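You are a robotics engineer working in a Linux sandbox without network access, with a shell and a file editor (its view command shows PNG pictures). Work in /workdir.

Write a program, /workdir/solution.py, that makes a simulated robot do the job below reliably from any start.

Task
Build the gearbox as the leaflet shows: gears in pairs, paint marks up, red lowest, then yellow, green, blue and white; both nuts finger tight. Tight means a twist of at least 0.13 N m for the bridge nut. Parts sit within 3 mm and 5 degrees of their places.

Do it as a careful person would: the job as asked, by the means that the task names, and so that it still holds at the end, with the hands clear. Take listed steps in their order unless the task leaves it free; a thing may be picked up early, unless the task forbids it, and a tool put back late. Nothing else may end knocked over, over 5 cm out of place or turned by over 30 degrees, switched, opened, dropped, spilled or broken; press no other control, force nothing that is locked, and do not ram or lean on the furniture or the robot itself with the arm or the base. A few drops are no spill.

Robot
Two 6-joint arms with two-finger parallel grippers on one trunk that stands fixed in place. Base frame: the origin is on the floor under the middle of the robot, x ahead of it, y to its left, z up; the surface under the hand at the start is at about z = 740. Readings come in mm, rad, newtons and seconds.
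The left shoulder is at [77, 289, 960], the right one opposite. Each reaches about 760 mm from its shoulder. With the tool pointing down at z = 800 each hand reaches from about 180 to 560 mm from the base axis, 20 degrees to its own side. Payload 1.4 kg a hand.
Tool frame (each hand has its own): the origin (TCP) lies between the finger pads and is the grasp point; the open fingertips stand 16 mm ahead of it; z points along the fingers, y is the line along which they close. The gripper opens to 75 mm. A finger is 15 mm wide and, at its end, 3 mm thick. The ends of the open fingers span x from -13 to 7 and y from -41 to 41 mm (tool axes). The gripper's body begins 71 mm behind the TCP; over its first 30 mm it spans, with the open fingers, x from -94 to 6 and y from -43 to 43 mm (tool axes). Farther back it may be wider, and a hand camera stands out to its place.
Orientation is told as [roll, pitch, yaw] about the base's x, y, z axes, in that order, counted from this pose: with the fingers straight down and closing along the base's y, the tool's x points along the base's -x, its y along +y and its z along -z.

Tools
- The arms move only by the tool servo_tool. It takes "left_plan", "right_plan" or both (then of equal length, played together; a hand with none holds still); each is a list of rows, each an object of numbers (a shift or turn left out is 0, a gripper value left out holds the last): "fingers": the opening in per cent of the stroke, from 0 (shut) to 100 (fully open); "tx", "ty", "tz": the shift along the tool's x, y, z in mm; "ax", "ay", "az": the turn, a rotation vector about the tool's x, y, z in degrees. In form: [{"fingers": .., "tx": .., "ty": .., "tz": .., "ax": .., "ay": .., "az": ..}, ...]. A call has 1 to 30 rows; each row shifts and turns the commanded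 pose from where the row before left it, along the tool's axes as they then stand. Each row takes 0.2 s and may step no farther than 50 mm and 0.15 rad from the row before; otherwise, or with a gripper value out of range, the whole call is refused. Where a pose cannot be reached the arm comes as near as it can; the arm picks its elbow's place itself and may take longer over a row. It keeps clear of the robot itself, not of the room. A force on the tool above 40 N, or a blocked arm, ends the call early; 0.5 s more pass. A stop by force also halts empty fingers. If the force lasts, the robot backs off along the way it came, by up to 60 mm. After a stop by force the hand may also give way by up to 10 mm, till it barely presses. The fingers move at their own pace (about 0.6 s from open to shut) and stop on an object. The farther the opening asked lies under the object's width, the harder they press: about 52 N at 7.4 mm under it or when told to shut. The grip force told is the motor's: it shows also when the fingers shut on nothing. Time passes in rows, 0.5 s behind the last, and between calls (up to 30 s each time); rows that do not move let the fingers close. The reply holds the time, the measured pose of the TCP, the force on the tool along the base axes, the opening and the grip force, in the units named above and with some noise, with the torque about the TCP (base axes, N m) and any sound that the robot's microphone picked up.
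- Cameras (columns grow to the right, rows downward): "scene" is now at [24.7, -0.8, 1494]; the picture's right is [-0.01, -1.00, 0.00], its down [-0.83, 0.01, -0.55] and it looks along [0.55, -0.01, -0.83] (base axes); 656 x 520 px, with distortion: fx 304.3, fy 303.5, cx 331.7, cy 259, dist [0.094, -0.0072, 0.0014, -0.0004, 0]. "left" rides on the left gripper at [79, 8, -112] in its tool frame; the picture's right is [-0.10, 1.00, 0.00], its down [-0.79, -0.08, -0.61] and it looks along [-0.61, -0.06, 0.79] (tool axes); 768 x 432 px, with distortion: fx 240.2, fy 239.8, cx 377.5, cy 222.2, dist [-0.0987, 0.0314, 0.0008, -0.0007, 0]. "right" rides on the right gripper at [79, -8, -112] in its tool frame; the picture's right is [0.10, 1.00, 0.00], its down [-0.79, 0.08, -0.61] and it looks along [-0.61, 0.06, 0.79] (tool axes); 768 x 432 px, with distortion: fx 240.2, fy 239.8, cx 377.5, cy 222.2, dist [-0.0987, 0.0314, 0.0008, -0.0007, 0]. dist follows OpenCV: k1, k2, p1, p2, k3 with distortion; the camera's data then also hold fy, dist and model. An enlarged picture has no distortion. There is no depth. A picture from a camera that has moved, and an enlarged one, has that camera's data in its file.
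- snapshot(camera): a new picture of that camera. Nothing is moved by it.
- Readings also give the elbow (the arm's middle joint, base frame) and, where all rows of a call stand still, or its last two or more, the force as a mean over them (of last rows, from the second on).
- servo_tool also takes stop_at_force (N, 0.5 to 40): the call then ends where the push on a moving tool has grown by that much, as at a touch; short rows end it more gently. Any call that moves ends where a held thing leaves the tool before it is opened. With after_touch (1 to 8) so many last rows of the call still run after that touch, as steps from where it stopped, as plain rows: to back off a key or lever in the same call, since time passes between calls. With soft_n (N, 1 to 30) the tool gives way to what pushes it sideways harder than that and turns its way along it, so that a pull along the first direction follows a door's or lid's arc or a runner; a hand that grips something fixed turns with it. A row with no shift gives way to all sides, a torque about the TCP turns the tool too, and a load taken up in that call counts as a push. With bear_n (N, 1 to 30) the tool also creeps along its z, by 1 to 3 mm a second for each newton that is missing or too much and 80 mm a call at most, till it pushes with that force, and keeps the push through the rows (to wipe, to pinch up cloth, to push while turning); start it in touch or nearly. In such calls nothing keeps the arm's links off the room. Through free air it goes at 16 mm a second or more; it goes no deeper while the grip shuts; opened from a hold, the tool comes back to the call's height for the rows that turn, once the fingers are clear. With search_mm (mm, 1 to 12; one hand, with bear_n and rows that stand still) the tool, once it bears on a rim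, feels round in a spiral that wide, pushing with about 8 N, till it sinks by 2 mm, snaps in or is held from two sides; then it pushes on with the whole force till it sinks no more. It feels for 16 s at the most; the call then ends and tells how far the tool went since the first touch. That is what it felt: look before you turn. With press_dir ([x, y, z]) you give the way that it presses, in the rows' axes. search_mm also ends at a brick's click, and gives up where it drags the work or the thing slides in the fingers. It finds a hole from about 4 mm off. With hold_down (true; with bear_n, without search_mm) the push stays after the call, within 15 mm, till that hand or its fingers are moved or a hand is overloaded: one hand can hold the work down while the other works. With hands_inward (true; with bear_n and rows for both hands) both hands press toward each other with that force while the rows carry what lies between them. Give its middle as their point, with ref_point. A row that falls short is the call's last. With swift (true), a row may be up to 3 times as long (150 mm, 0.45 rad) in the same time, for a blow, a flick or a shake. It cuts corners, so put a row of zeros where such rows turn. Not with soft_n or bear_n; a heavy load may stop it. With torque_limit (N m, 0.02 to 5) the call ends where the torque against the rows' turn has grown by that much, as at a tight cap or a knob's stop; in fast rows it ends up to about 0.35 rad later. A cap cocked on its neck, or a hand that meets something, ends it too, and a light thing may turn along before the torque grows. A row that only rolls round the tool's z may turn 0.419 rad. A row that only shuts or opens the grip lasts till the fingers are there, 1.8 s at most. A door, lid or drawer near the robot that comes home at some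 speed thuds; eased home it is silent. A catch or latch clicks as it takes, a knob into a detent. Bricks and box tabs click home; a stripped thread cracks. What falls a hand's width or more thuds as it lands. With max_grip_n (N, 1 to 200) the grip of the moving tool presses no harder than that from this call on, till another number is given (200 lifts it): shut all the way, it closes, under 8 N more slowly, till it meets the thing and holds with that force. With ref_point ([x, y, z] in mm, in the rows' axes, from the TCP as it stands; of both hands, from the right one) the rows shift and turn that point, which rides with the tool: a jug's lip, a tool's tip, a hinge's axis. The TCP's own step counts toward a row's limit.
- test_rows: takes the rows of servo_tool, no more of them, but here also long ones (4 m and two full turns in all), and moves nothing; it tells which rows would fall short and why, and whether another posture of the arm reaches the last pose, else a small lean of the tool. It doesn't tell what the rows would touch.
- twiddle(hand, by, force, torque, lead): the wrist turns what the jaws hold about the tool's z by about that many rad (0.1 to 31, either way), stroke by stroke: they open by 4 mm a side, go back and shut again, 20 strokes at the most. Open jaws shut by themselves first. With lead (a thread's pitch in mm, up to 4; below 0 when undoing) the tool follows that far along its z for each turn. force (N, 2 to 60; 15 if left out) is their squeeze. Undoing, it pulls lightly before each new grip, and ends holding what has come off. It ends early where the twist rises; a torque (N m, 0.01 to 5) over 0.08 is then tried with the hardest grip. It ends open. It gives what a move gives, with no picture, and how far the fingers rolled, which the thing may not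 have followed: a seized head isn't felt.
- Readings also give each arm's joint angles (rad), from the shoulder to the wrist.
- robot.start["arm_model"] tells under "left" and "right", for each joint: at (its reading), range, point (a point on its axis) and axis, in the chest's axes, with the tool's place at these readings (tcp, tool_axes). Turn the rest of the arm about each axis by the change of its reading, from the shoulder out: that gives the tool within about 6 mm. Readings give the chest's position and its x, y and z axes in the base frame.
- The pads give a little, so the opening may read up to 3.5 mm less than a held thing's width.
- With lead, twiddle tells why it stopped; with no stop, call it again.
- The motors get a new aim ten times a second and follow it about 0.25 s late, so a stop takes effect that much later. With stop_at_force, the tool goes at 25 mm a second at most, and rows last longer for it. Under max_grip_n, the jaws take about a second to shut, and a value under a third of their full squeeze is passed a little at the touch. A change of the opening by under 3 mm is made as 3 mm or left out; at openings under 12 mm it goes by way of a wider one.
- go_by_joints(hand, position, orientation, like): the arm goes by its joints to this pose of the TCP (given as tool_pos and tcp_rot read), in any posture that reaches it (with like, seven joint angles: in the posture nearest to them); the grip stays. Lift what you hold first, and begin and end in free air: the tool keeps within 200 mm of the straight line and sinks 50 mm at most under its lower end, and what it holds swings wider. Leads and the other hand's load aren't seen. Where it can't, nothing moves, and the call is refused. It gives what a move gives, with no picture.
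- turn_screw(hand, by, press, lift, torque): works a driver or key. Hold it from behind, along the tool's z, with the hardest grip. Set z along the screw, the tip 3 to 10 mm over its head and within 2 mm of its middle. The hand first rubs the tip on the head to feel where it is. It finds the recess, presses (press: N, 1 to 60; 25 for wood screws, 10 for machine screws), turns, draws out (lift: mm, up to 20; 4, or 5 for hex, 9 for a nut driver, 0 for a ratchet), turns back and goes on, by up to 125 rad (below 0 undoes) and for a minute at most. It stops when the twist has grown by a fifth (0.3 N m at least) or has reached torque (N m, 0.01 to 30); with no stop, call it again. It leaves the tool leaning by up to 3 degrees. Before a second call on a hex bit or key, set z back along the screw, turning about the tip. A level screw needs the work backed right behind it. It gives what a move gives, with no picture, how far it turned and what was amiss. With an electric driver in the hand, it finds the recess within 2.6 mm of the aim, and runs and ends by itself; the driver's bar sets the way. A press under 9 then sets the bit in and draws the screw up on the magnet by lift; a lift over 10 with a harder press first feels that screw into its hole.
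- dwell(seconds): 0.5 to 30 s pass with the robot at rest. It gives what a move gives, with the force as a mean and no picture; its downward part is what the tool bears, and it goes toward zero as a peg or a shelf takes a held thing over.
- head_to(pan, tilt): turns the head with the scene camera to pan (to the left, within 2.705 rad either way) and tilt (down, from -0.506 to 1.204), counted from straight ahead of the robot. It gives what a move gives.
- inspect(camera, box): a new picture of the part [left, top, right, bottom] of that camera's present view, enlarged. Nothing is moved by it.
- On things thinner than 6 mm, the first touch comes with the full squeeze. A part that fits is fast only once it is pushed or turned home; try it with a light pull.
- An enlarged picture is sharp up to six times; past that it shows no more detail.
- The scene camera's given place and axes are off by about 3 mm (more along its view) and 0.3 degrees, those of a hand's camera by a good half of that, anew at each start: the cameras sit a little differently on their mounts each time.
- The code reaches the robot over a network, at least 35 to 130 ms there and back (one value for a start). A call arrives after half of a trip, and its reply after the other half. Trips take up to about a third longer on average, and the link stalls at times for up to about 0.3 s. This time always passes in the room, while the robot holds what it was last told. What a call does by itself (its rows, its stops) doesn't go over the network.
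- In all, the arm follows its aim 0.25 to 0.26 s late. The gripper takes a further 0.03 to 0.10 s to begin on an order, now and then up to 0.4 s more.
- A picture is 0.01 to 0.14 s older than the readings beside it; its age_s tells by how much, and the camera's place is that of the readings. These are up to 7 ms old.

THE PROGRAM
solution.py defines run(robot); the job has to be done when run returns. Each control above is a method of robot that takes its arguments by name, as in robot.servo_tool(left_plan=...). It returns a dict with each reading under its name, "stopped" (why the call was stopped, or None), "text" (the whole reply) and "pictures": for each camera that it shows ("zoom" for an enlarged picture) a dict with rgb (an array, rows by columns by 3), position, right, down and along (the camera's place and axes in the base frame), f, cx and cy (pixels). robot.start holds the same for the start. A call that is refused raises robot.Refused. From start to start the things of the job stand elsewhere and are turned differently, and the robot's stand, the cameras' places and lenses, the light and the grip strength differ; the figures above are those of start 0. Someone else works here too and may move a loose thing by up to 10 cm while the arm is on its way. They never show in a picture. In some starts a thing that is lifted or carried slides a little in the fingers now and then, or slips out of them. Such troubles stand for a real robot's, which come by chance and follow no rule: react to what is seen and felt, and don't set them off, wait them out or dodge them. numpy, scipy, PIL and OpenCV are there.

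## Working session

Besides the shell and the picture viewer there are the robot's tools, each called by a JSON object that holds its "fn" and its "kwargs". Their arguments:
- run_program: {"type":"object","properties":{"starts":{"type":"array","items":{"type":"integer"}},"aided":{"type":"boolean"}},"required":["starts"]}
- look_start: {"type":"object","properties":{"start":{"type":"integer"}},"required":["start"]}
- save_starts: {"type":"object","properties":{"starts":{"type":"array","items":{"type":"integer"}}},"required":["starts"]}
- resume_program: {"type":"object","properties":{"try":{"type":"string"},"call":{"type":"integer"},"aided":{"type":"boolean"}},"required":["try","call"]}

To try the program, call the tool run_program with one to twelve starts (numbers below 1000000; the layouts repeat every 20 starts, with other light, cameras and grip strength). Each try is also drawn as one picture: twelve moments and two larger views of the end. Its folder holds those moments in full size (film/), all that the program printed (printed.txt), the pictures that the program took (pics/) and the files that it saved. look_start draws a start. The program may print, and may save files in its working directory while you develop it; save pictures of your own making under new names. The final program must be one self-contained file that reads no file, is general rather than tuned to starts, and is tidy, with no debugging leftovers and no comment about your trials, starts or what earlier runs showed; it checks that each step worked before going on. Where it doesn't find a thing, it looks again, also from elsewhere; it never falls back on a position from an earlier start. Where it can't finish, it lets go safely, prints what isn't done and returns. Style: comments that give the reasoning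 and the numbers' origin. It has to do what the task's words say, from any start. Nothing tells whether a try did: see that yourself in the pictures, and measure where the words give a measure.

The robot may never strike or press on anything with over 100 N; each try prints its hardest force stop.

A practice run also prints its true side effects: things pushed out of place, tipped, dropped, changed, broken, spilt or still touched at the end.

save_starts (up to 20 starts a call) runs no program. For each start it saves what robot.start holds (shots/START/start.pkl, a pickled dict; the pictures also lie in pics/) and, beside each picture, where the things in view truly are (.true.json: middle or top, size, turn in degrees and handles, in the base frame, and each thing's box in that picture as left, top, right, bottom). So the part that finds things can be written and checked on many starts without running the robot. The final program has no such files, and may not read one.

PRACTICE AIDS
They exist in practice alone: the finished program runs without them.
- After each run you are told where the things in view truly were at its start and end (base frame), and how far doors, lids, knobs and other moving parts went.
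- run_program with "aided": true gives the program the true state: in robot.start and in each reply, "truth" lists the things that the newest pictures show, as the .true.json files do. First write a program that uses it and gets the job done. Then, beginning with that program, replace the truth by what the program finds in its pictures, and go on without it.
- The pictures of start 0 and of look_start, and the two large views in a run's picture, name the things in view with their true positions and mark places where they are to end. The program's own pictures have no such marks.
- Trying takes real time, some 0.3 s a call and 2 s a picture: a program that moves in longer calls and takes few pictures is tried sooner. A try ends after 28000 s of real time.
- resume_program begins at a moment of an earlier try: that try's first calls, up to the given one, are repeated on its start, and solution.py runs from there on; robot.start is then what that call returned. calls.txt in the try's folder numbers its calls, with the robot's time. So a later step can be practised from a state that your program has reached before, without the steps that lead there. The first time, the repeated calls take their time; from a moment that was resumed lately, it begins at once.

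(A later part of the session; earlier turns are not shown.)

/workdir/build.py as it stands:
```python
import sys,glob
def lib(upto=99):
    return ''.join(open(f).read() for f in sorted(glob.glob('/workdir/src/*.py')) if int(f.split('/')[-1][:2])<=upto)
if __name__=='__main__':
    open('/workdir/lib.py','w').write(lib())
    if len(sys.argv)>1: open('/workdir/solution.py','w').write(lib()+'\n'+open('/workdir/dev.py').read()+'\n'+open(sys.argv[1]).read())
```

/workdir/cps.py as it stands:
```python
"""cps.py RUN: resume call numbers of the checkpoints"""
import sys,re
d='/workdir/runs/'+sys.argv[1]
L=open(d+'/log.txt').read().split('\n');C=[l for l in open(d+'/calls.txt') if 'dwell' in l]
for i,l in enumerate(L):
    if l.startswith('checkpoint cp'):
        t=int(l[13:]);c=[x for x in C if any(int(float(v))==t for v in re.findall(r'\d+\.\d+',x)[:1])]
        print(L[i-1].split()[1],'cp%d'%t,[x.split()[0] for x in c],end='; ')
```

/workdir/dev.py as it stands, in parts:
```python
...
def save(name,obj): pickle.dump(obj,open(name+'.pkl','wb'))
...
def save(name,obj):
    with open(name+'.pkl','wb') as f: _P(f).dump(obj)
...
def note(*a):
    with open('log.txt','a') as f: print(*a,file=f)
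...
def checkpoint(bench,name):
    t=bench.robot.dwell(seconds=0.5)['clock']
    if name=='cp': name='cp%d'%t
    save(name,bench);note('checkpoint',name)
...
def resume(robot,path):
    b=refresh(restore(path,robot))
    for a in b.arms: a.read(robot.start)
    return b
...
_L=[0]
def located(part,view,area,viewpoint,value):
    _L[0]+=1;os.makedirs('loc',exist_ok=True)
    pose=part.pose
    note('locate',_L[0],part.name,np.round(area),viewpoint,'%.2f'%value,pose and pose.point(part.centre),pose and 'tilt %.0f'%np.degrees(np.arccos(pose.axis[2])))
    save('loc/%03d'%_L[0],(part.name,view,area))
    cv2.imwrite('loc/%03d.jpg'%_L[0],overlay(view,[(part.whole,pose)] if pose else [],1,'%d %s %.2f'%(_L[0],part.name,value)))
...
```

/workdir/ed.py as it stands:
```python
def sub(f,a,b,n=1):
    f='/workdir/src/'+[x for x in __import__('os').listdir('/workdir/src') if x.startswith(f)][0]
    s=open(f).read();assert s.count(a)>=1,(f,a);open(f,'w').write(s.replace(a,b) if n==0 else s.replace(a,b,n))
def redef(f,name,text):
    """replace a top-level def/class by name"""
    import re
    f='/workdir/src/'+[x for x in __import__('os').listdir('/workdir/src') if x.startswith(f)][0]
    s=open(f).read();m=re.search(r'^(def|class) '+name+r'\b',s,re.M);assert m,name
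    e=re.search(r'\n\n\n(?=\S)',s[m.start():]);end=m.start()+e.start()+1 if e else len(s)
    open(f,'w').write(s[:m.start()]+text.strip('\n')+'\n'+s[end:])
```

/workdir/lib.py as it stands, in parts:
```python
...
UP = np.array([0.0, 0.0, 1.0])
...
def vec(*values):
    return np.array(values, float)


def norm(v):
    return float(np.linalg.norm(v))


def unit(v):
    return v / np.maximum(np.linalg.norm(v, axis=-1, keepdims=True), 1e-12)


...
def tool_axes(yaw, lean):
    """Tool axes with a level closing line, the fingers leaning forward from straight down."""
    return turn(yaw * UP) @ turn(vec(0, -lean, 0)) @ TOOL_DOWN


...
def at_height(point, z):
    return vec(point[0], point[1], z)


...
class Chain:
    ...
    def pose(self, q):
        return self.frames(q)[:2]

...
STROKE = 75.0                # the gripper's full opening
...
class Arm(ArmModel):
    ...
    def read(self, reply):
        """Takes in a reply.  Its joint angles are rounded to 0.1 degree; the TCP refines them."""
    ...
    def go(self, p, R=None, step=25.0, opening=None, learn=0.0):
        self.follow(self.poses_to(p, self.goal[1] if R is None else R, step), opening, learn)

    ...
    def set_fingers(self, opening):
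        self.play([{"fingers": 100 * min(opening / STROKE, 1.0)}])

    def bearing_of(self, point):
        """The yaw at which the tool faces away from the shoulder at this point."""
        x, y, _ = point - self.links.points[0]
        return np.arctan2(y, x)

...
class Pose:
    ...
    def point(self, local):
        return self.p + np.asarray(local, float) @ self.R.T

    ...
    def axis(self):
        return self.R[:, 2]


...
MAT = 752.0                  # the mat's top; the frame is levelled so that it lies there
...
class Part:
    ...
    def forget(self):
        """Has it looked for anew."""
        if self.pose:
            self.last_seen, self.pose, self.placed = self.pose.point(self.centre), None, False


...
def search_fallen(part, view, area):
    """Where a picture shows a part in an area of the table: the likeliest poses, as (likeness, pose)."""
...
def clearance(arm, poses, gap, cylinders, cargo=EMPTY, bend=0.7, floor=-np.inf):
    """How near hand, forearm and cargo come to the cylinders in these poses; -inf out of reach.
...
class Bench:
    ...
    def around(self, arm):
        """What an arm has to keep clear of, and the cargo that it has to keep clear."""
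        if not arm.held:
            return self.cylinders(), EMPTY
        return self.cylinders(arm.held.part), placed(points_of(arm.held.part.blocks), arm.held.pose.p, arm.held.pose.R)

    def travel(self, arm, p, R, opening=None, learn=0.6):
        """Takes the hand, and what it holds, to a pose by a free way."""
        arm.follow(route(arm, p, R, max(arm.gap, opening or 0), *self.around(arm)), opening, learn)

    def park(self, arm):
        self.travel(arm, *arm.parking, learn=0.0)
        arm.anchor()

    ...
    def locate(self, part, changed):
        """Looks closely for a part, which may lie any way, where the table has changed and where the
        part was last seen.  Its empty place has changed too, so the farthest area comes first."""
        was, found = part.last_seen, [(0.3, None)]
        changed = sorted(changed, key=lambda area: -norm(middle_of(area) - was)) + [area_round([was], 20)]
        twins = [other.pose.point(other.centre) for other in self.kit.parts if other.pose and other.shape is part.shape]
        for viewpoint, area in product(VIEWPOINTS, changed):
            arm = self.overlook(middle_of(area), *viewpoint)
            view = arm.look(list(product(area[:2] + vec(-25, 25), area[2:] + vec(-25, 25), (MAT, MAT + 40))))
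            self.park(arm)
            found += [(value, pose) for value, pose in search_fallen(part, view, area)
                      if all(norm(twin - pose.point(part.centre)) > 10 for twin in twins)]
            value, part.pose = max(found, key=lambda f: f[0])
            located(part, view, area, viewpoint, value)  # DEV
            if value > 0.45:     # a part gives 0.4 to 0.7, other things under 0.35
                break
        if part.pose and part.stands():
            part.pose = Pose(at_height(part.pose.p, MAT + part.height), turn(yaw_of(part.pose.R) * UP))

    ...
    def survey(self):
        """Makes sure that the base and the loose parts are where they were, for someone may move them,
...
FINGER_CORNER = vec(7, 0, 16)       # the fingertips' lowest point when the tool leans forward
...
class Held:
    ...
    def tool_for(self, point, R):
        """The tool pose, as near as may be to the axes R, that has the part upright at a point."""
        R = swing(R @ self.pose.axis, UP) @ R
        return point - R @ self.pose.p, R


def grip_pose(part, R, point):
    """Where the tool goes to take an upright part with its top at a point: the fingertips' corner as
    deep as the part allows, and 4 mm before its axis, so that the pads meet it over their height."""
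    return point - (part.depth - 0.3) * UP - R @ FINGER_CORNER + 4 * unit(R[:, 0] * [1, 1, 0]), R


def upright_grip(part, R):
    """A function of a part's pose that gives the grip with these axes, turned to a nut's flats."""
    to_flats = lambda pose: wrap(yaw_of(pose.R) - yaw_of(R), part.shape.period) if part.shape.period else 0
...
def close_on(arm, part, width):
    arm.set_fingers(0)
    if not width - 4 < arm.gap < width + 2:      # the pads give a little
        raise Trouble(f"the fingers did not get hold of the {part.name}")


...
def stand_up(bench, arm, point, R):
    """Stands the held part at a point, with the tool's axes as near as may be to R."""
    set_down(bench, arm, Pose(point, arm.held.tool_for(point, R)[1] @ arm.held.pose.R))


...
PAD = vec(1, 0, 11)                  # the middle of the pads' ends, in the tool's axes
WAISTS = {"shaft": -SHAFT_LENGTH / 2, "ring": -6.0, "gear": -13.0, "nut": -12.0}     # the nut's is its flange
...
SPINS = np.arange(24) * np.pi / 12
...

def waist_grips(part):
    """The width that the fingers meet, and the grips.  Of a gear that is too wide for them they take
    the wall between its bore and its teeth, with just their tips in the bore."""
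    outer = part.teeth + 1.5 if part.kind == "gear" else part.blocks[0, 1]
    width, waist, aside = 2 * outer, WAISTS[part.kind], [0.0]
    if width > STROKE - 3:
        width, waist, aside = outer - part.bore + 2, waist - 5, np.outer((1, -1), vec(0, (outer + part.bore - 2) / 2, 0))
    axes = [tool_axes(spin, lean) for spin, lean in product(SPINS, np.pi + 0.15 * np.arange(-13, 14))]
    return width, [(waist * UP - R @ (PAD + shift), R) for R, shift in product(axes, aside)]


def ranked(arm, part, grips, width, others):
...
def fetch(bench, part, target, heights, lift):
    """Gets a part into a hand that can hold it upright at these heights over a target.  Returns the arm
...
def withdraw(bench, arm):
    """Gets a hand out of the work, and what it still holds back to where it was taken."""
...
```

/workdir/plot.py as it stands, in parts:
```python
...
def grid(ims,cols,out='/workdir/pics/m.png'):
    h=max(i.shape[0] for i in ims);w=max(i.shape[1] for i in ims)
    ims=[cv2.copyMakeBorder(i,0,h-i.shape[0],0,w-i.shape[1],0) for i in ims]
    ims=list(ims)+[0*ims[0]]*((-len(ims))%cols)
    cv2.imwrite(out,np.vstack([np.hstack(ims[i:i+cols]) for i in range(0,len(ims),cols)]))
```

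```bash
cd /workdir; cat > lg.sh <<'EOF'
grep -vE "^(  obs|checkpoint|settle|still|there|   lower|vantage|   at )" runs/$1*/log.txt | cut -c1-${2:-150} | sed -E 's/^TROUBLE (dropped).*/TROUBLE \1/'
EOF
bash lg.sh 044; ls runs/039_start1 | head -30 | tr '\n' ' '
```

```text
== 6 yellow bright gear 0
plan left 10.5 lean 0.15 yaws [-0.45 -0.45]
   like yellow bright gear 0.66
held yellow bright gear [-1.79  0.67  3.3 ] [ 0.11 34.62  0.48] gap 28.8
DROPPED [('yellow marked bright gear', [528.0, 304.0, 769.0], 26)]
TROUBLE dropped
== 6 yellow bright gear 2
   like yellow bright gear 0.01
   like yellow bright gear 0.01
gone yellow bright gear
locate 1 yellow bright gear [480. 565. 264. 354.] (0.0, 0.0) 0.60 [526.55 304.98 770.69] tilt 26
top grip left 8.5 35
   like yellow bright gear 0.42
held yellow bright gear [-0.51  0.89  0.12] [ 0.41  0.58 -0.16] gap 28.8
   like thin shaft 0.70
held yellow bright gear [-0.11 -0.02  0.23] [ 0.06 -0.07 -0.02] gap 28.8
line_up 0.2 at 30
   like yellow bright gear 0.44
seated [-0.59 -0.14 -0.01] [ 0.09 -0.01  0.25]
== 7 yellow dark gear 17
plan right 10.5 lean 0.15 yaws [-0.12 -0.12]
   like yellow dark gear 0.55
held yellow dark gear [-0.9  -1.35  0.79] [ 0.09 -0.17 -0.07] gap 33.9
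DROPPED [('yellow marked dark gear', [519.0, -277.0, 771.0], 16)]
TROUBLE dropped
== 7 yellow dark gear 18
   like yellow dark gear 0.01
   like yellow dark gear 0.01
gone yellow dark gear
locate 2 yellow dark gear [ 446.  578. -410. -206.] (0.0, 0.0) 0.75 [ 521.22 -275.85  771.24] tilt 16
top grip right 9.2 52
   like yellow dark gear 0.71
held yellow dark gear [-0.29 -1.59  0.01] [ 0.02 -0.66  0.  ] gap 34.2
   like thick shaft 0.74
held yellow dark gear [-0.19  0.03  0.31] [-0.02 -0.32  0.01] gap 34.2
line_up 0.6 at 30
   like yellow dark gear 0.70
seated [-0.91 -0.16  0.02] [0.11 0.12 0.25]
== 8 green bright gear 45
plan left 8.5 lean 0.35 yaws [-0.28 -0.28]
   like green bright gear 0.64
held green bright gear [-0.05  0.9   0.07] [ 0.17  0.29 -0.15] gap 28.8
DROPPED []
TROUBLE dropped
== 8 green bright gear 46
   like green bright gear 0.01
   like green bright gear 0.02
gone green bright gear
locate 3 green bright gear [457. 542. 206. 296.] (0.0, 0.0) 0.61 [506.04 251.62 765.02] tilt 1
plan left 6.4 lean 0.45 yaws [-0.11 -0.12]
   like green bright gear 0.55
held green bright gear [ 0.05  0.93 -0.31] [-0.06  0.18  0.04] gap 29.1
   like thin shaft 0.77
held green bright gear [ 0.06  0.01 -0.1 ] [ 0.    0.09 -0.  ] gap 29.1
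line_up 1.3 at 23
   like green bright gear 0.54
seated [-0.02 -0.27 -0.66] [0.07 0.43 0.25]
== 9 green dark gear 57
plan right 10.5 lean 0.15 yaws [0.15 0.15]
   like green dark gear 0.50
held green dark gear [ 0.19 -1.42  0.25] [ 0.16 -0.04 -0.13] gap 34.2
DROPPED []
TROUBLE dropped
== 9 green dark gear 58
   like green dark gear 0.01
   like green dark gear 0.02
gone green dark gear
locate 4 green dark gear [ 430.  548. -286. -144.] (0.0, 0.0) 0.74 [ 500.49 -203.23  761.74] tilt 1
plan right 8.0 lean 0.35 yaws [0.22 1.04]
   like green dark gear 0.61
held green dark gear [ 0.37 -1.51 -0.08] [ 0.2   0.08 -0.07] gap 34.2
   like thick shaft 0.69
held green dark gear [-0.07  0.05  0.08] [-0.01 -0.15  0.  ] gap 34.2
line_up 0.2 at 30
   like green dark gear 0.70
seated [-0.45  0.66  0.56] [0.09 0.05 0.25]
== 10 blue bright gear 76
calls.txt cp1.pkl cp1020.pkl cp1084.pkl cp248.pkl cp316.pkl cp365.pkl cp413.pkl cp461.pkl cp512.pkl cp562.pkl cp610.pkl cp657.pkl cp708.pkl cp757.pkl cp807.pkl cp828.pkl cp885.pkl cp952.pkl film film.png log.txt obs pics printed.txt solution.py 
```

```bash
cd /workdir; cat >> dev.py <<'EOF'

def truth_of(robot):
    t=robot.snapshot(camera='scene').get('truth') or []
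    return t['things'] if isinstance(t,dict) else t
def juggle(b,part,count,seed,zs=(940,1000),leans=(1.4,1.7)):
    """dev: lets a part fall again and again, and takes it up each time"""
    rng=np.random.default_rng(seed)
    for k in range(count+1):
        note('== juggle',part.name,k,'%.0f'%time.process_time());checkpoint(b,'cp')
        try:
            b.survey()
            if not part.pose: note('LOST');return
            if k==count: return
            target=at_height(part.first_seen,part.first_seen[2]+60)
            arm,R=fetch(b,part,target,(35,0),45)
            b.travel(arm,*arm.held.tool_for(vec(430,arm.side*230,1000),R))
            for _ in range(200):
                where=vec(rng.uniform(430,500),arm.side*rng.uniform(200,270),rng.uniform(*zs));R=tool_axes(arm.bearing_of(where)+rng.uniform(-.3,.3),rng.uniform(*leans))
                if clearance(arm,[(where,R)],75,*b.around(arm))>10: break
            b.travel(arm,where,R);arm.held=None;arm.posture.load=0.0;part.forget()
            arm.set_fingers(75);arm.go(arm.p+30*UP);b.park(arm)
            note('DROPPED',[(x['name'],x['centre'],x['tilt']) for x in truth_of(b.robot) if x.get('tilt',0)>2 and x['centre'][2]<830])
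        except Trouble as t:
            note('TROUBLE',t)
            for a in b.arms: withdraw(b,a)
            part.forget()
EOF
cat > e29.py <<'EOF'
def run(robot):
    b=resume(robot,'/workdir/runs/040_start42/cp521.pkl');O=b.kit.order
    juggle(b,O[7],5,1)
    juggle(b,O[12],4,2)
EOF
python3 build.py e29.py
```

```text
(no output)
```

{"fn": "resume_program", "kwargs": {"try": "040_start42", "call": 324, "aided": true}}

```text
start 42: the program ran to its end; ended at 2049 s after 530 calls; force stops 0; side effects: dark gear yellow was dropped, not set down; bright gear white was dropped, not set down; picture: runs/045_start42/film.png
truly, at the start (base frame, mm): thin gear shaft middle [590.0, 225.0, 829.0], turned -90.0 degrees; small thrust collar middle [360.0, 65.0, 756.0], turned -90.0 degrees; red marked bright gear middle [495.0, 240.0, 761.0], turned -90.0 degrees; yellow marked bright gear middle [375.0, 150.0, 761.0], turned -90.0 degrees; green marked bright gear middle [585.0, 150.0, 761.0], turned -90.0 degrees; blue marked bright gear middle [485.0, 160.0, 761.0], turned -90.0 degrees; white marked bright gear middle [390.0, 250.0, 761.0], turned -90.0 degrees; small shaft sleeve middle [355.0, 0.0, 758.0], turned -90.0 degrees; thick gear shaft middle [590.0, -295.0, 829.0], turned -90.0 degrees; large thrust collar middle [360.0, -125.0, 756.0], turned -90.0 degrees; red marked dark gear middle [375.0, -225.0, 761.0], turned -90.0 degrees; yellow marked dark gear middle [510.0, -355.0, 761.0], turned -90.0 degrees; green marked dark gear middle [490.0, -235.0, 761.0], turned -90.0 degrees; blue marked dark gear middle [395.0, -345.0, 761.0], turned -90.0 degrees; white marked dark gear middle [587.0, -210.0, 761.0], turned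 -90.0 degrees; large shaft sleeve middle [355.0, -60.0, 758.0], turned -90.0 degrees
truly, at the end (base frame, mm): thin gear shaft middle [475.0, 8.0, 834.0], turned -118.0 degrees; small thrust collar middle [475.0, 8.0, 786.0], turned -116.0 degrees; red marked bright gear middle [475.0, 8.0, 799.0], turned -89.0 degrees; yellow marked bright gear middle [375.0, 150.0, 761.0], turned -90.0 degrees; green marked bright gear middle [585.0, 150.0, 761.0], turned -90.0 degrees; blue marked bright gear middle [485.0, 160.0, 761.0], turned -90.0 degrees; white marked bright gear middle [426.0, 231.0, 761.0], turned -124.0 degrees; small shaft sleeve middle [355.0, 0.0, 758.0], turned -90.0 degrees; thick gear shaft middle [475.0, -54.0, 834.0], turned -60.0 degrees; red marked dark gear middle [474.0, -54.0, 799.0], turned -40.0 degrees; yellow marked dark gear middle [535.0, -38.0, 781.0], turned -92.0 degrees; green marked dark gear middle [490.0, -235.0, 761.0], turned -90.0 degrees; blue marked dark gear middle [395.0, -345.0, 761.0], turned -90.0 degrees; white marked dark gear middle [587.0, -210.0, 761.0], turned -90.0 degrees; large shaft sleeve middle [355.0, -60.0, 758.0], turned -90.0 degrees; bearing bridge middle [600.0, -30.0, 758.0], turned -90.0 degrees
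```

```bash
cd /workdir; bash lg.sh 045
```

```text
== juggle yellow dark gear 0 0
plan right 10.5 lean 0.15 yaws [-0.12 -0.12]
   like yellow dark gear 0.66
held yellow dark gear [-0.13 -1.47 -0.07] [-0.15 -0.07  0.03] gap 34.2
DROPPED [('yellow marked dark gear', [489.0, -305.0, 767.0], 9)]
== juggle yellow dark gear 1 2
gone yellow dark gear
locate 1 yellow dark gear [ 422.  565. -410. -248.] (0.0, 0.0) 0.76 [ 491.1  -304.16  767.2 ] tilt 9
top grip right 9.6 93
   like yellow dark gear 0.54
held yellow dark gear [ 0.11 -1.52  0.27] [ 0.11  0.   -0.01] gap 34.2
DROPPED [('yellow marked dark gear', [526.0, -255.0, 773.0], 18)]
== juggle yellow dark gear 2 23
gone yellow dark gear
locate 2 yellow dark gear [ 422.  582. -358. -177.] (0.0, 0.0) 0.67 [ 528.22 -253.67  772.3 ] tilt 18
top grip right 9.1 39
   like yellow dark gear 0.61
held yellow dark gear [ 0.19 -1.49 -0.07] [-0.1  -0.8   0.04] gap 34.2
DROPPED [('yellow marked dark gear', [497.0, -198.0, 774.0], 20)]
== juggle yellow dark gear 3 50
gone yellow dark gear
locate 3 yellow dark gear [ 428.  583. -312. -136.] (0.0, 0.0) 0.66 [ 499.38 -196.83  772.92] tilt 20
top grip right 0.6 2
   like yellow dark gear 0.67
held yellow dark gear [-0.46 -1.53 -0.3 ] [ 0.14  0.13 -0.05] gap 34.2
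DROPPED [('yellow marked dark gear', [535.0, -38.0, 781.0], 132)]
== juggle yellow dark gear 4 77
gone yellow dark gear
locate 4 yellow dark gear [508. 532.  16.  38.] (0.0, 0.0) 0.30 None None
locate 5 yellow dark gear [500. 583. -63.  14.] (0.0, 0.0) 0.30 None None
locate 6 yellow dark gear [ 428.  560. -256. -136.] (0.0, 0.0) 0.30 None None
locate 7 yellow dark gear [ 479.  519. -216. -176.] (0.0, 0.0) 0.30 None None
locate 8 yellow dark gear [508. 532.  16.  38.] (0.45, 0.8) 0.30 None None
locate 9 yellow dark gear [500. 583. -63.  14.] (0.45, 0.8) 0.30 None None
locate 10 yellow dark gear [ 428.  560. -256. -136.] (0.45, 0.8) 0.30 None None
locate 11 yellow dark gear [ 479.  519. -216. -176.] (0.45, 0.8) 0.30 None None
locate 12 yellow dark gear [508. 532.  16.  38.] (0.45, -0.8) 0.30 None None
locate 13 yellow dark gear [500. 583. -63.  14.] (0.45, -0.8) 0.30 None None
locate 14 yellow dark gear [ 428.  560. -256. -136.] (0.45, -0.8) 0.30 None None
locate 15 yellow dark gear [ 479.  519. -216. -176.] (0.45, -0.8) 0.30 None None
found yellow dark gear None
found yellow dark gear None
found yellow dark gear None
found yellow dark gear None
LOST
== juggle white bright gear 0 163
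gone yellow dark gear
locate 16 yellow dark gear [506. 534.  15.  39.] (0.0, 0.0) 0.30 None None
locate 17 yellow dark gear [499. 583. -63.  14.] (0.0, 0.0) 0.30 None None
locate 18 yellow dark gear [ 428.  560. -256. -136.] (0.0, 0.0) 0.30 None None
locate 19 yellow dark gear [ 479.  519. -216. -176.] (0.0, 0.0) 0.30 None None
locate 20 yellow dark gear [506. 534.  15.  39.] (0.45, 0.8) 0.30 None None
locate 21 yellow dark gear [499. 583. -63.  14.] (0.45, 0.8) 0.30 None None
locate 22 yellow dark gear [ 428.  560. -256. -136.] (0.45, 0.8) 0.30 None None
locate 23 yellow dark gear [ 479.  519. -216. -176.] (0.45, 0.8) 0.30 None None
locate 24 yellow dark gear [506. 534.  15.  39.] (0.45, -0.8) 0.30 None None
locate 25 yellow dark gear [499. 583. -63.  14.] (0.45, -0.8) 0.30 None None
locate 26 yellow dark gear [ 428.  560. -256. -136.] (0.45, -0.8) 0.30 None None
locate 27 yellow dark gear [ 479.  519. -216. -176.] (0.45, -0.8) 0.30 None None
found yellow dark gear None
found yellow dark gear None
found yellow dark gear None
found yellow dark gear None
plan left 10.5 lean 0.15 yaws [-0.15 -0.15]
   like white bright gear 0.57
held white bright gear [0.46 0.98 0.05] [-0.12  0.73  0.03] gap 29.1
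DROPPED [('white marked bright gear', [426.0, 230.0, 761.0], 180), ('yellow marked dark gear', [535.0, -38.0, 781.0], 133)]
== juggle white bright gear 1 264
gone yellow dark gear
locate 28 yellow dark gear [332. 474. 174. 302.] (0.0, 0.0) 0.30 None None
locate 29 yellow dark gear [295. 314. -39.  -2.] (0.0, 0.0) 0.30 None None
locate 30 yellow dark gear [506. 535.  12.  40.] (0.0, 0.0) 0.30 None None
locate 31 yellow dark gear [ 298.  314. -213. -176.] (0.0, 0.0) 0.30 None None
locate 32 yellow dark gear [499. 583. -63.  15.] (0.0, 0.0) 0.30 None None
locate 33 yellow dark gear [ 428.  560. -256. -136.] (0.0, 0.0) 0.30 None None
locate 34 yellow dark gear [ 479.  519. -216. -176.] (0.0, 0.0) 0.30 None None
locate 35 yellow dark gear [332. 474. 174. 302.] (0.45, 0.8) 0.30 None None
locate 36 yellow dark gear [295. 314. -39.  -2.] (0.45, 0.8) 0.30 None None
locate 37 yellow dark gear [506. 535.  12.  40.] (0.45, 0.8) 0.30 None None
locate 38 yellow dark gear [ 298.  314. -213. -176.] (0.45, 0.8) 0.30 None None
locate 39 yellow dark gear [499. 583. -63.  15.] (0.45, 0.8) 0.30 None None
locate 40 yellow dark gear [ 428.  560. -256. -136.] (0.45, 0.8) 0.30 None None
locate 41 yellow dark gear [ 479.  519. -216. -176.] (0.45, 0.8) 0.30 None None
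locate 42 yellow dark gear [332. 474. 174. 302.] (0.45, -0.8) 0.30 None None
locate 43 yellow dark gear [295. 314. -39.  -2.] (0.45, -0.8) 0.30 None None
locate 44 yellow dark gear [506. 535.  12.  40.] (0.45, -0.8) 0.30 None None
locate 45 yellow dark gear [ 298.  314. -213. -176.] (0.45, -0.8) 0.30 None None
locate 46 yellow dark gear [499. 583. -63.  15.] (0.45, -0.8) 0.30 None None
locate 47 yellow dark gear [ 428.  560. -256. -136.] (0.45, -0.8) 0.30 [ 489.46 -233.03  763.15] tilt 175
locate 48 yellow dark gear [ 479.  519. -216. -176.] (0.45, -0.8) 0.30 [ 489.46 -233.03  763.15] tilt 175
gone white bright gear
locate 49 white bright gear [ 428.  560. -256. -136.] (0.0, 0.0) 0.30 None None
locate 50 white bright gear [ 298.  314. -213. -176.] (0.0, 0.0) 0.30 None None
locate 51 white bright gear [499. 583. -63.  15.] (0.0, 0.0) 0.30 None None
locate 52 white bright gear [295. 314. -39.  -2.] (0.0, 0.0) 0.30 None None
locate 53 white bright gear [506. 535.  12.  40.] (0.0, 0.0) 0.30 None None
locate 54 white bright gear [332. 474. 174. 302.] (0.0, 0.0) 0.67 [425.39 230.64 763.51] tilt 180
waist grip left 17.6 130 0.8 [-0.   -0.3   0.96] 483
   like white bright gear 0.85
TROUBLE the fingers did not get hold of the white bright gear
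== juggle white bright gear 2 487
gone white bright gear
locate 55 white bright gear [405. 445. 211. 251.] (0.0, 0.0) 0.71 [425.59 231.16 763.64] tilt 179
waist grip left 17.6 129 0.8 [-0.   -0.3   0.96] 497
   like white bright gear 0.86
TROUBLE the fingers did not get hold of the white bright gear
== juggle white bright gear 3 502
gone white bright gear
locate 56 white bright gear [405. 445. 211. 251.] (0.0, 0.0) 0.72 [425.41 230.8  763.51] tilt 180
waist grip left 17.7 129 0.8 [0.29 0.08 0.96] 510
   like white bright gear 0.82
TROUBLE the fingers did not get hold of the white bright gear
== juggle white bright gear 4 515
gone white bright gear
locate 57 white bright gear [405. 445. 211. 251.] (0.0, 0.0) 0.72 [425.84 231.17 763.24] tilt 180
```

```bash
cd /workdir; grep -A4 "like white bright gear 0.8" runs/045*/log.txt | grep -E "at err" ; grep -n "servo_tool" runs/045*/calls.txt | tail -12 | cut -c1-220; ls runs/045*/obs/*.jpg | tail -2; python3 - <<'EOF'
import cv2,glob
from plot import *
fs=['runs/045_start42/loc/%03d.jpg'%k for k in (5,9,13)]+sorted(glob.glob('runs/045_start42/obs/*.jpg'))[-1:]
grid([cv2.resize(cv2.imread(f),(768,432)) for f in fs],2)
EOF
```

```text
   at err [-0.4  -0.08  0.16] rot [-0.05 -0.14 -0.02] F [ 0.7 -0.5  3.4] gap 74.9
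   at err [ 0.78 -0.83  0.97] rot [ 0.05 -0.12 -0.03] F [-0.7 -0.7  2.2] gap 74.9
   at err [ 0.54 -0.63  0.84] rot [-0.15 -0.05 -0.13] F [0.7 0.2 3. ] gap 74.9
818:818 1984.8 s servo_tool
827:827 1995.0 s servo_tool
830:830 2000.2 s servo_tool
832:832 2017.0 s servo_tool
835:835 2020.5 s servo_tool
836:836 2022.2 s servo_tool
837:837 2023.7 s servo_tool
839:839 2025.9 s servo_tool
840:840 2027.8 s servo_tool
841:841 2032.0 s servo_tool
850:850 2042.4 s servo_tool
853:853 2047.7 s servo_tool
runs/045_start42/obs/016.jpg
runs/045_start42/obs/017.jpg
```

View /workdir/pics/m.png

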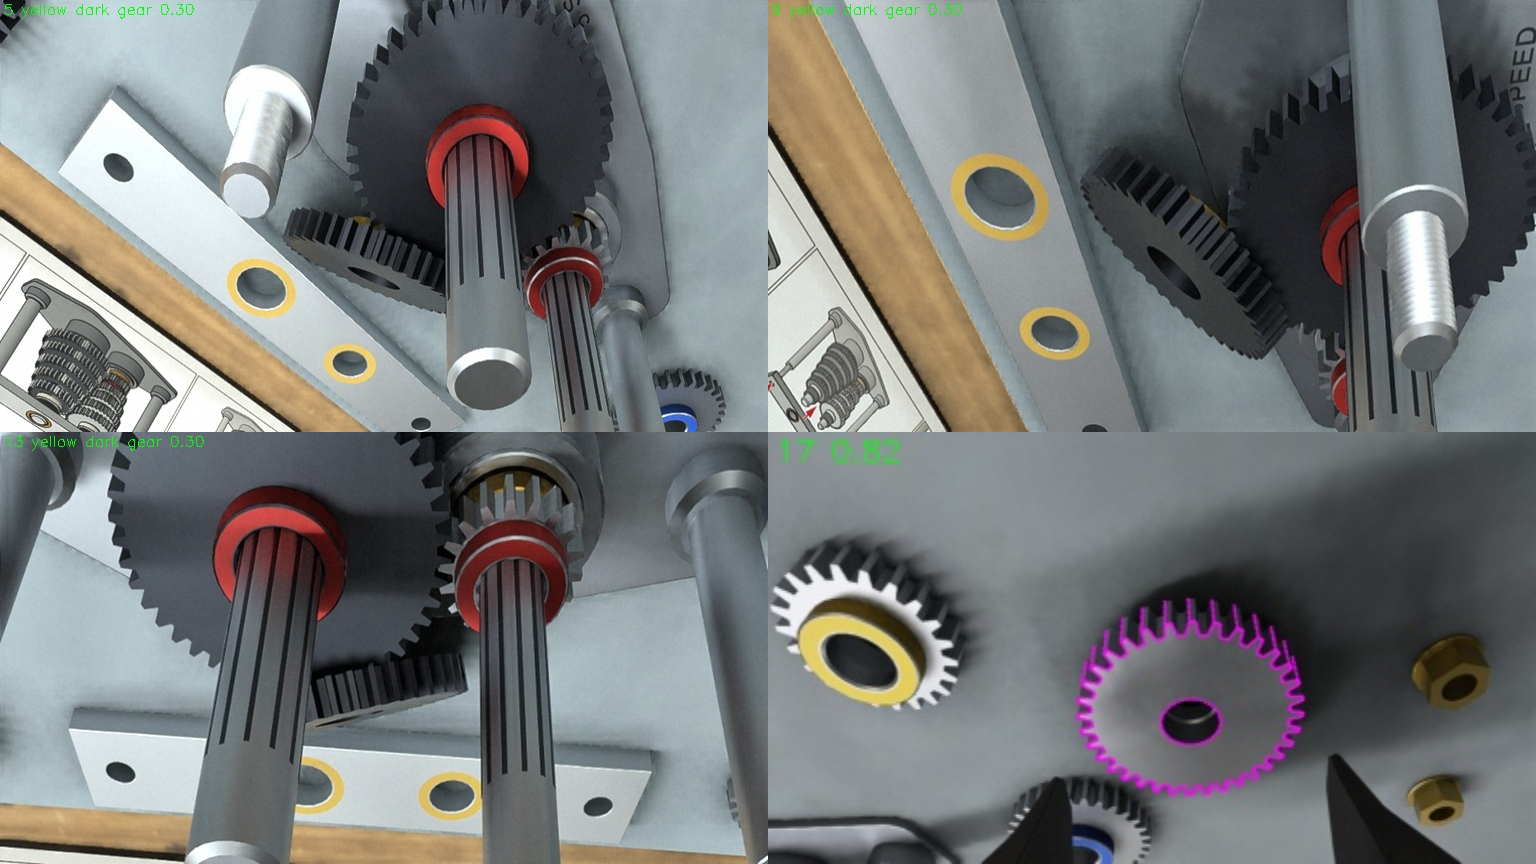

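```bash
cd /workdir; python3 - <<'EOF'
from ed import *
sub('65','''    arm.set_fingers(0)
    if not width''','''    arm.set_fingers(0)
    if abs(arm.gap - width + 1) > 1: note('closed', arm.gap, width)  # DEV
    if not width''')
sub('65','width - 4 < arm.gap','width - 12 < arm.gap')
EOF
python3 cps.py 045_start42
cat > e29.py <<'EOF'
def run(robot):
    b=resume(robot,'/workdir/runs/045_start42/'+CP+'.pkl');O=b.kit.order
    O[7].placed=True;O[7].pose=None
    juggle(b,O[12],3,2)
EOF
```

```text
juggle cp522 ['325']; juggle cp564 ['348']; juggle cp633 ['375']; juggle cp710 ['404']; juggle cp788 ['432']; juggle cp1055 ['529']; juggle cp1377 ['645']; juggle cp1940 ['799']; juggle cp1988 ['822']; juggle cp2036 ['845']; 
```

```bash
cd /workdir; cat > e29.py <<'EOF'
def run(robot):
    b=resume(robot,'/workdir/runs/045_start42/cp1988.pkl');O=b.kit.order
    w=O[12];b.kit.order.remove(O[7])
    juggle(b,w,4,3)
EOF
python3 build.py e29.py
```

```text
(no output)
```

{"fn": "resume_program", "kwargs": {"try": "045_start42", "call": 822, "aided": true}}

```text
start 42: the program ran to its end; ended at 2473 s after 196 calls; force stops 0; side effects: dark gear yellow was dropped, not set down; bright gear white was dropped, not set down; picture: runs/046_start42/film.png
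truly, at the start (base frame, mm): thin gear shaft middle [590.0, 225.0, 829.0], turned -90.0 degrees; small thrust collar middle [360.0, 65.0, 756.0], turned -90.0 degrees; red marked bright gear middle [495.0, 240.0, 761.0], turned -90.0 degrees; yellow marked bright gear middle [375.0, 150.0, 761.0], turned -90.0 degrees; green marked bright gear middle [585.0, 150.0, 761.0], turned -90.0 degrees; blue marked bright gear middle [485.0, 160.0, 761.0], turned -90.0 degrees; white marked bright gear middle [390.0, 250.0, 761.0], turned -90.0 degrees; small shaft sleeve middle [355.0, 0.0, 758.0], turned -90.0 degrees; thick gear shaft middle [590.0, -295.0, 829.0], turned -90.0 degrees; large thrust collar middle [360.0, -125.0, 756.0], turned -90.0 degrees; red marked dark gear middle [375.0, -225.0, 761.0], turned -90.0 degrees; yellow marked dark gear middle [510.0, -355.0, 761.0], turned -90.0 degrees; green marked dark gear middle [490.0, -235.0, 761.0], turned -90.0 degrees; blue marked dark gear middle [395.0, -345.0, 761.0], turned -90.0 degrees; white marked dark gear middle [587.0, -210.0, 761.0], turned -90.0 degrees; large shaft sleeve middle [355.0, -60.0, 758.0], turned -90.0 degrees
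truly, at the end (base frame, mm): thin gear shaft middle [475.0, 8.0, 834.0], turned -118.0 degrees; small thrust collar middle [475.0, 8.0, 786.0], turned -116.0 degrees; red marked bright gear middle [475.0, 8.0, 799.0], turned -89.0 degrees; yellow marked bright gear middle [375.0, 150.0, 761.0], turned -90.0 degrees; green marked bright gear middle [585.0, 150.0, 761.0], turned -90.0 degrees; blue marked bright gear middle [485.0, 160.0, 761.0], turned -90.0 degrees; white marked bright gear middle [525.0, -212.0, 772.0], turned -53.0 degrees; small shaft sleeve middle [355.0, 0.0, 758.0], turned -90.0 degrees; thick gear shaft middle [475.0, -54.0, 834.0], turned -60.0 degrees; red marked dark gear middle [474.0, -54.0, 799.0], turned -40.0 degrees; yellow marked dark gear middle [535.0, -38.0, 781.0], turned -94.0 degrees; green marked dark gear middle [490.0, -235.0, 761.0], turned -90.0 degrees; blue marked dark gear middle [395.0, -345.0, 761.0], turned -90.0 degrees; white marked dark gear middle [587.0, -210.0, 761.0], turned -90.0 degrees; large shaft sleeve middle [355.0, -60.0, 758.0], turned -90.0 degrees; bearing bridge middle [600.0, -30.0, 758.0], turned -90.0 degrees
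```

```bash
cd /workdir; bash lg.sh 046
```

```text
== juggle white bright gear 0 1
gone white bright gear
locate 1 white bright gear [405. 445. 211. 251.] (0.0, 0.0) 0.71 [425.51 230.82 763.06] tilt 180
waist grip left 17.7 128 0.8 [-0.15  0.26  0.96] 9
   like white bright gear 0.82
closed 65.3 71.0
   like white bright gear 0.84
handed [ 1.64 -1.03 -3.43] [ 0.06  0.01 -0.3 ]
held white bright gear [-2.45 -1.39  4.01] [-0.12 23.11 -1.19] gap 29.1
DROPPED [('white marked bright gear', [478.0, -155.0, 783.0], 110), ('yellow marked dark gear', [535.0, -38.0, 781.0], 133)]
== juggle white bright gear 1 16
gone white bright gear
locate 2 white bright gear [408. 451. 213. 256.] (0.0, 0.0) 0.30 None None
locate 3 white bright gear [364. 474. 174. 291.] (0.0, 0.0) 0.30 None None
locate 4 white bright gear [ 422.  547. -198. -105.] (0.0, 0.0) 0.53 [ 479.88 -154.29  785.42] tilt 110
waist grip right 3.1 4 0.55 [0.22 0.38 0.9 ] 46
   like white bright gear 0.84
closed 65.3 71.0
   like white bright gear 0.28
handed [-1.27  0.44 -2.57] [-1.21 -0.02 -0.55]
held white bright gear [-0.21  0.9   0.1 ] [-0.14  0.34  0.17] gap 29.1
DROPPED [('yellow marked dark gear', [535.0, -38.0, 781.0], 133)]
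== juggle white bright gear 2 53
gone white bright gear
locate 5 white bright gear [450. 552. 180. 285.] (0.0, 0.0) 0.63 [507.9  232.32 762.77] tilt 1
plan left 10.5 lean 0.15 yaws [-0.15 -0.15]
   like white bright gear 0.59
held white bright gear [ 0.23  0.99 -0.59] [-0.15 -0.24  0.02] gap 29.1
DROPPED [('white marked bright gear', [438.0, 239.0, 761.0], 180), ('yellow marked dark gear', [535.0, -38.0, 781.0], 133)]
== juggle white bright gear 3 66
gone white bright gear
locate 6 white bright gear [376. 552. 180. 300.] (0.0, 0.0) 0.67 [437.28 239.58 764.42] tilt 179
waist grip left 17.5 123 0.8 [0.15 0.26 0.96] 86
   like white bright gear 0.79
closed 65.3 71.0
   like white bright gear 0.82
handed [ 1.28 -0.83 -3.09] [-0.13 -0.   -0.05]
held white bright gear [-0.47 -1.52  1.51] [-0.13 23.26 -1.41] gap 29.1
DROPPED [('white marked bright gear', [525.0, -212.0, 772.0], 20), ('yellow marked dark gear', [535.0, -38.0, 781.0], 133)]
== juggle white bright gear 4 92
gone white bright gear
locate 7 white bright gear [420. 463. 220. 267.] (0.0, 0.0) 0.30 None None
locate 8 white bright gear [376. 486. 183. 300.] (0.0, 0.0) 0.30 None None
locate 9 white bright gear [ 469.  572. -267. -150.] (0.0, 0.0) 0.67 [ 527.45 -210.94  771.57] tilt 20
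```

```bash
cd /workdir; python3 - <<'EOF'
from ed import *
sub('65','width - 12 < arm.gap','width - 4 < arm.gap')
redef('65','grip_pose','''
def grip_pose(part, R, point):
    """Where the tool goes to take an upright part with its top at a point: the fingertips' corner as
    deep as the part allows, and up to 4 mm before its axis.  A nut's flats need all of that; on a
    round part it is less the more the tool leans, so that the pads meet it over their height."""
    before = 4.0 if part.kind == "nut" else min(4.0, 1.8 * abs(R[2, 2]) / (norm(R[:2, 2]) + 1e-6))
    return point - (part.depth - 0.3) * UP - R @ FINGER_CORNER + before * unit(R[:, 0] * [1, 1, 0]), R
''')
redef('67','waist_grips','''
def waist_grips(part):
    """The width that the fingers meet, and the grips.  The pads bite into a gear as far as its pitch
    circle; of one that is too wide they take the wall, with the tip of one finger in the bore."""
    outer = part.teeth - 0.8 if part.kind == "gear" else part.blocks[0, 1]
    width, waist, shifts = 2 * outer, WAISTS[part.kind], [0.0]
    if width > STROKE - 3:
        width, waist, shifts = outer - part.bore + 2, waist - 5, np.outer((1, -1), vec(0, (outer + part.bore - 2) / 2, 0))
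    axes = [tool_axes(spin, lean) for spin, lean in product(SPINS, np.pi + 0.15 * np.arange(-13, 14))]
    return width, [(waist * UP - R @ (PAD + shift), R) for R, shift in product(axes, shifts)]
''')
sub('60','''        twins = [other.pose.point(other.centre) for other in self.kit.parts if other.pose and other.shape is part.shape]
''','''        others = np.array([other.pose.point(other.centre) for other in self.kit.parts if other.pose])
''')
sub('60','''            found += [(value, pose) for value, pose in search_fallen(part, view, area)
                      if all(norm(twin - pose.point(part.centre)) > 10 for twin in twins)]''','''            for value, pose in search_fallen(part, view, area):      # it is hardly where another part is
                found.append((value * (1.0 if cdist([pose.point(part.centre)], others).min() > 10 else 0.6), pose))''')
s=open('dev.py').read()
s=s.replace("if not part.pose: note('LOST');return","if not part.pose: note('LOST');b.kit.order.remove(part);return")
s=s.replace("""    save('loc/%03d'%_L[0],(part.name,view,area))""","""    save('loc/%03d'%_L[0],(part.name,view,area,_T[0]))""")
s=s.replace("_L=[0]","_L=[0];_T=[None]").replace("    return t['things'] if isinstance(t,dict) else t","    _T[0]=t['things'] if isinstance(t,dict) else t;return _T[0]")
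s=s.replace("""            target=at_height(part.first_seen,part.first_seen[2]+60)
            arm,R=fetch(b,part,target,(35,0),45)
""","""            target=vec(400,0,940)
            arm,R=fetch(b,part,target,(35,0),45)
            if side and arm.side!=side: stand_up(b,arm,vec(400,side*110,MAT+part.height),tool_axes(0,0.55))
""").replace("def juggle(b,part,count,seed,","def juggle(b,part,count,seed,side=0,")
s=s.replace("            if side and arm.side!=side: stand_up(b,arm,vec(400,side*110,MAT+part.height),tool_axes(0,0.55))\n","").replace("seed,side=0,","seed,")
open('dev.py','w').write(s)
EOF
cat > e29.py <<'EOF'
def run(robot):
    b=resume(robot,'/workdir/runs/040_start42/cp268.pkl');O=list(b.kit.order)
    juggle(b,O[1],5,1,(930,1000),(0.3,0.8))
    juggle(b,O[17],4,2,(880,940),(0.5,1.4))
    juggle(b,O[14],2,2,(880,940),(1.2,1.4))
EOF
python3 build.py e29.py
```

```text
(no output)
```

{"fn": "resume_program", "kwargs": {"try": "040_start42", "call": 167, "aided": true}}

```text
start 42: the program ran to its end; ended at 1086 s after 325 calls; force stops 0; side effects: none; picture: runs/047_start42/film.png
truly, at the start (base frame, mm): thin gear shaft middle [590.0, 225.0, 829.0], turned -90.0 degrees; small thrust collar middle [360.0, 65.0, 756.0], turned -90.0 degrees; red marked bright gear middle [495.0, 240.0, 761.0], turned -90.0 degrees; yellow marked bright gear middle [375.0, 150.0, 761.0], turned -90.0 degrees; green marked bright gear middle [585.0, 150.0, 761.0], turned -90.0 degrees; blue marked bright gear middle [485.0, 160.0, 761.0], turned -90.0 degrees; white marked bright gear middle [390.0, 250.0, 761.0], turned -90.0 degrees; small shaft sleeve middle [355.0, 0.0, 758.0], turned -90.0 degrees; thick gear shaft middle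 [590.0, -295.0, 829.0], turned -90.0 degrees; large thrust collar middle [360.0, -125.0, 756.0], turned -90.0 degrees; red marked dark gear middle [375.0, -225.0, 761.0], turned -90.0 degrees; yellow marked dark gear middle [510.0, -355.0, 761.0], turned -90.0 degrees; green marked dark gear middle [490.0, -235.0, 761.0], turned -90.0 degrees; blue marked dark gear middle [395.0, -345.0, 761.0], turned -90.0 degrees; white marked dark gear middle [587.0, -210.0, 761.0], turned -90.0 degrees; large shaft sleeve middle [355.0, -60.0, 758.0], turned -90.0 degrees
truly, at the end (base frame, mm): thin gear shaft middle [475.0, 8.0, 834.0], turned -118.0 degrees; small thrust collar middle [360.0, 65.0, 756.0], turned -90.0 degrees; red marked bright gear middle [495.0, 240.0, 761.0], turned -90.0 degrees; yellow marked bright gear middle [375.0, 150.0, 761.0], turned -90.0 degrees; green marked bright gear middle [585.0, 150.0, 761.0], turned -90.0 degrees; blue marked bright gear middle [485.0, 160.0, 761.0], turned -90.0 degrees; white marked bright gear middle [390.0, 250.0, 761.0], turned -90.0 degrees; small shaft sleeve middle [505.0, 203.0, 758.0], turned -5.0 degrees; thick gear shaft middle [433.0, -364.0, 763.0], turned 138.0 degrees; large thrust collar middle [360.0, -125.0, 756.0], turned -90.0 degrees; red marked dark gear middle [375.0, -225.0, 761.0], turned -90.0 degrees; yellow marked dark gear middle [510.0, -355.0, 761.0], turned -90.0 degrees; green marked dark gear middle [490.0, -235.0, 761.0], turned -90.0 degrees; blue marked dark gear middle [394.0, -344.0, 761.0], turned -89.0 degrees; white marked dark gear middle [587.0, -210.0, 761.0], turned -90.0 degrees; large shaft sleeve middle [355.0, -60.0, 758.0], turned -90.0 degrees
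```

```bash
cd /workdir; bash lg.sh 047 130 | grep -v "0.30 None None"
```

```text
== juggle thick shaft 0 0
plan right 7.5 lean 0.45 yaws [0.01 0.73]
   like thick shaft 0.69
held thick shaft [-0.26 -1.56  0.  ] [-0.39  0.08  0.22] gap 21.4
DROPPED [('thick gear shaft', [433.0, -364.0, 763.0], 90)]
== juggle thick shaft 1 2
gone thick shaft
locate 2 thick shaft [ 356.  506. -440. -273.] (0.0, 0.0) 0.43 [ 430.71 -359.28  766.66] tilt 88
locate 3 thick shaft [ 564.  666. -356. -226.] (0.0, 0.0) 0.43 [ 430.71 -359.28  766.66] tilt 88
locate 4 thick shaft [ 572.  612. -314. -274.] (0.0, 0.0) 0.43 [ 430.71 -359.28  766.66] tilt 88
locate 5 thick shaft [ 372.  408. -360. -324.] (0.45, 0.8) 0.43 [ 430.71 -359.28  766.66] tilt 88
locate 6 thick shaft [ 356.  506. -440. -273.] (0.45, 0.8) 0.62 [ 436.36 -361.86  763.43] tilt 90
TROUBLE no hand has room and reach for the thick shaft as it lies
== juggle thick shaft 2 95
gone thick shaft
locate 7 thick shaft [ 416.  456. -382. -342.] (0.0, 0.0) 0.39 [ 431.15 -359.51  765.54] tilt 89
locate 8 thick shaft [ 416.  456. -382. -342.] (0.45, 0.8) 0.39 [ 431.15 -359.51  765.54] tilt 89
locate 9 thick shaft [ 416.  456. -382. -342.] (0.45, -0.8) 0.39 [ 431.15 -359.51  765.54] tilt 89
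TROUBLE no hand has room and reach for the thick shaft as it lies
== juggle thick shaft 3 124
gone thick shaft
locate 10 thick shaft [ 411.  451. -380. -340.] (0.0, 0.0) 0.37 [ 430.67 -359.04  765.82] tilt 89
locate 11 thick shaft [ 411.  451. -380. -340.] (0.45, 0.8) 0.37 [ 430.67 -359.04  765.82] tilt 89
locate 12 thick shaft [ 411.  451. -380. -340.] (0.45, -0.8) 0.39 [ 431.85 -360.17  764.2 ] tilt 91
TROUBLE no hand has room and reach for the thick shaft as it lies
== juggle thick shaft 4 157
gone thick shaft
locate 13 thick shaft [ 412.  452. -380. -340.] (0.0, 0.0) 0.39 [ 430.76 -358.94  765.31] tilt 90
locate 14 thick shaft [ 412.  452. -380. -340.] (0.45, 0.8) 0.39 [ 430.76 -358.94  765.31] tilt 90
locate 15 thick shaft [ 412.  452. -380. -340.] (0.45, -0.8) 0.39 [ 430.76 -358.94  765.31] tilt 90
TROUBLE no hand has room and reach for the thick shaft as it lies
== juggle thick shaft 5 190
gone thick shaft
locate 16 thick shaft [ 411.  451. -379. -339.] (0.0, 0.0) 0.43 [ 427.93 -356.22  762.53] tilt 90
locate 17 thick shaft [ 411.  451. -379. -339.] (0.45, 0.8) 0.43 [ 427.93 -356.22  762.53] tilt 90
locate 18 thick shaft [ 411.  451. -379. -339.] (0.45, -0.8) 0.43 [ 427.93 -356.22  762.53] tilt 90
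== juggle nut by the thin shaft 0 222
plan left 9.5 lean 0.25 yaws [ 0.02 -0.74]
   like nut by the thin shaft 0.77
held nut by the thin shaft [0.26 0.99 0.09] [0.03 0.02 0.07] gap 15.7
DROPPED [('thick gear shaft', [433.0, -364.0, 763.0], 90)]
== juggle nut by the thin shaft 1 224
gone nut by the thin shaft
locate 19 nut by the thin shaft [438. 492. 184. 237.] (0.0, 0.0) 0.65 [471.44 210.2  756.94] tilt 3
plan left 3.2 lean 0.25 yaws [-1.53 -0.74]
   like nut by the thin shaft 0.55
held nut by the thin shaft [-0.35  0.92 -0.26] [-0.58 -0.21  0.18] gap 16.0
DROPPED [('thick gear shaft', [433.0, -364.0, 763.0], 90)]
== juggle nut by the thin shaft 2 245
gone nut by the thin shaft
locate 20 nut by the thin shaft [438. 528. 182. 237.] (0.0, 0.0) 0.67 [507.66 206.25 756.23] tilt 3
plan left -1.3 lean 0.25 yaws [-1.35 -0.74]
   like nut by the thin shaft 0.43
held nut by the thin shaft [0.1  0.95 0.01] [0.09 0.01 0.19] gap 16.0
DROPPED [('thick gear shaft', [433.0, -364.0, 763.0], 90)]
== juggle nut by the thin shaft 3 276
gone nut by the thin shaft
locate 21 nut by the thin shaft [458. 528. 183. 231.] (0.0, 0.0) 0.68 [492.29 208.41 758.01] tilt 2
plan left -0.2 lean 0.25 yaws [ 1.   -0.74]
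   like nut by the thin shaft 0.71
held nut by the thin shaft [0.24 0.98 0.17] [-0.16  0.25  0.04] gap 16.0
DROPPED [('thick gear shaft', [433.0, -364.0, 763.0], 90)]
== juggle nut by the thin shaft 4 295
gone nut by the thin shaft
locate 22 nut by the thin shaft [457. 511. 246. 294.] (0.0, 0.0) 0.65 [490.72 267.99 757.34] tilt 1
== juggle thin sleeve 0 311
plan left 9.5 lean 0.25 yaws [-0.81 -0.74]
   like thin sleeve 0.64
held thin sleeve [-0.39  0.88 -0.07] [ 0.03  0.08 -0.01] gap 26.6
DROPPED [('thick gear shaft', [433.0, -364.0, 763.0], 90)]
== juggle thin sleeve 1 317
gone thin sleeve
locate 23 thin sleeve [433. 496. 183. 244.] (0.0, 0.0) 0.64 [470.9  212.57 758.32] tilt 2
plan left -1.0 lean 0.25 yaws [-1.46 -0.74]
   like thin sleeve 0.69
held thin sleeve [0.12 0.89 0.1 ] [ 0.11  0.21 -0.03] gap 26.6
DROPPED [('thick gear shaft', [433.0, -364.0, 763.0], 90)]
== juggle thin sleeve 2 326
gone thin sleeve
locate 24 thin sleeve [433. 532. 176. 244.] (0.0, 0.0) 0.66 [504.96 204.14 758.8 ] tilt 4
```

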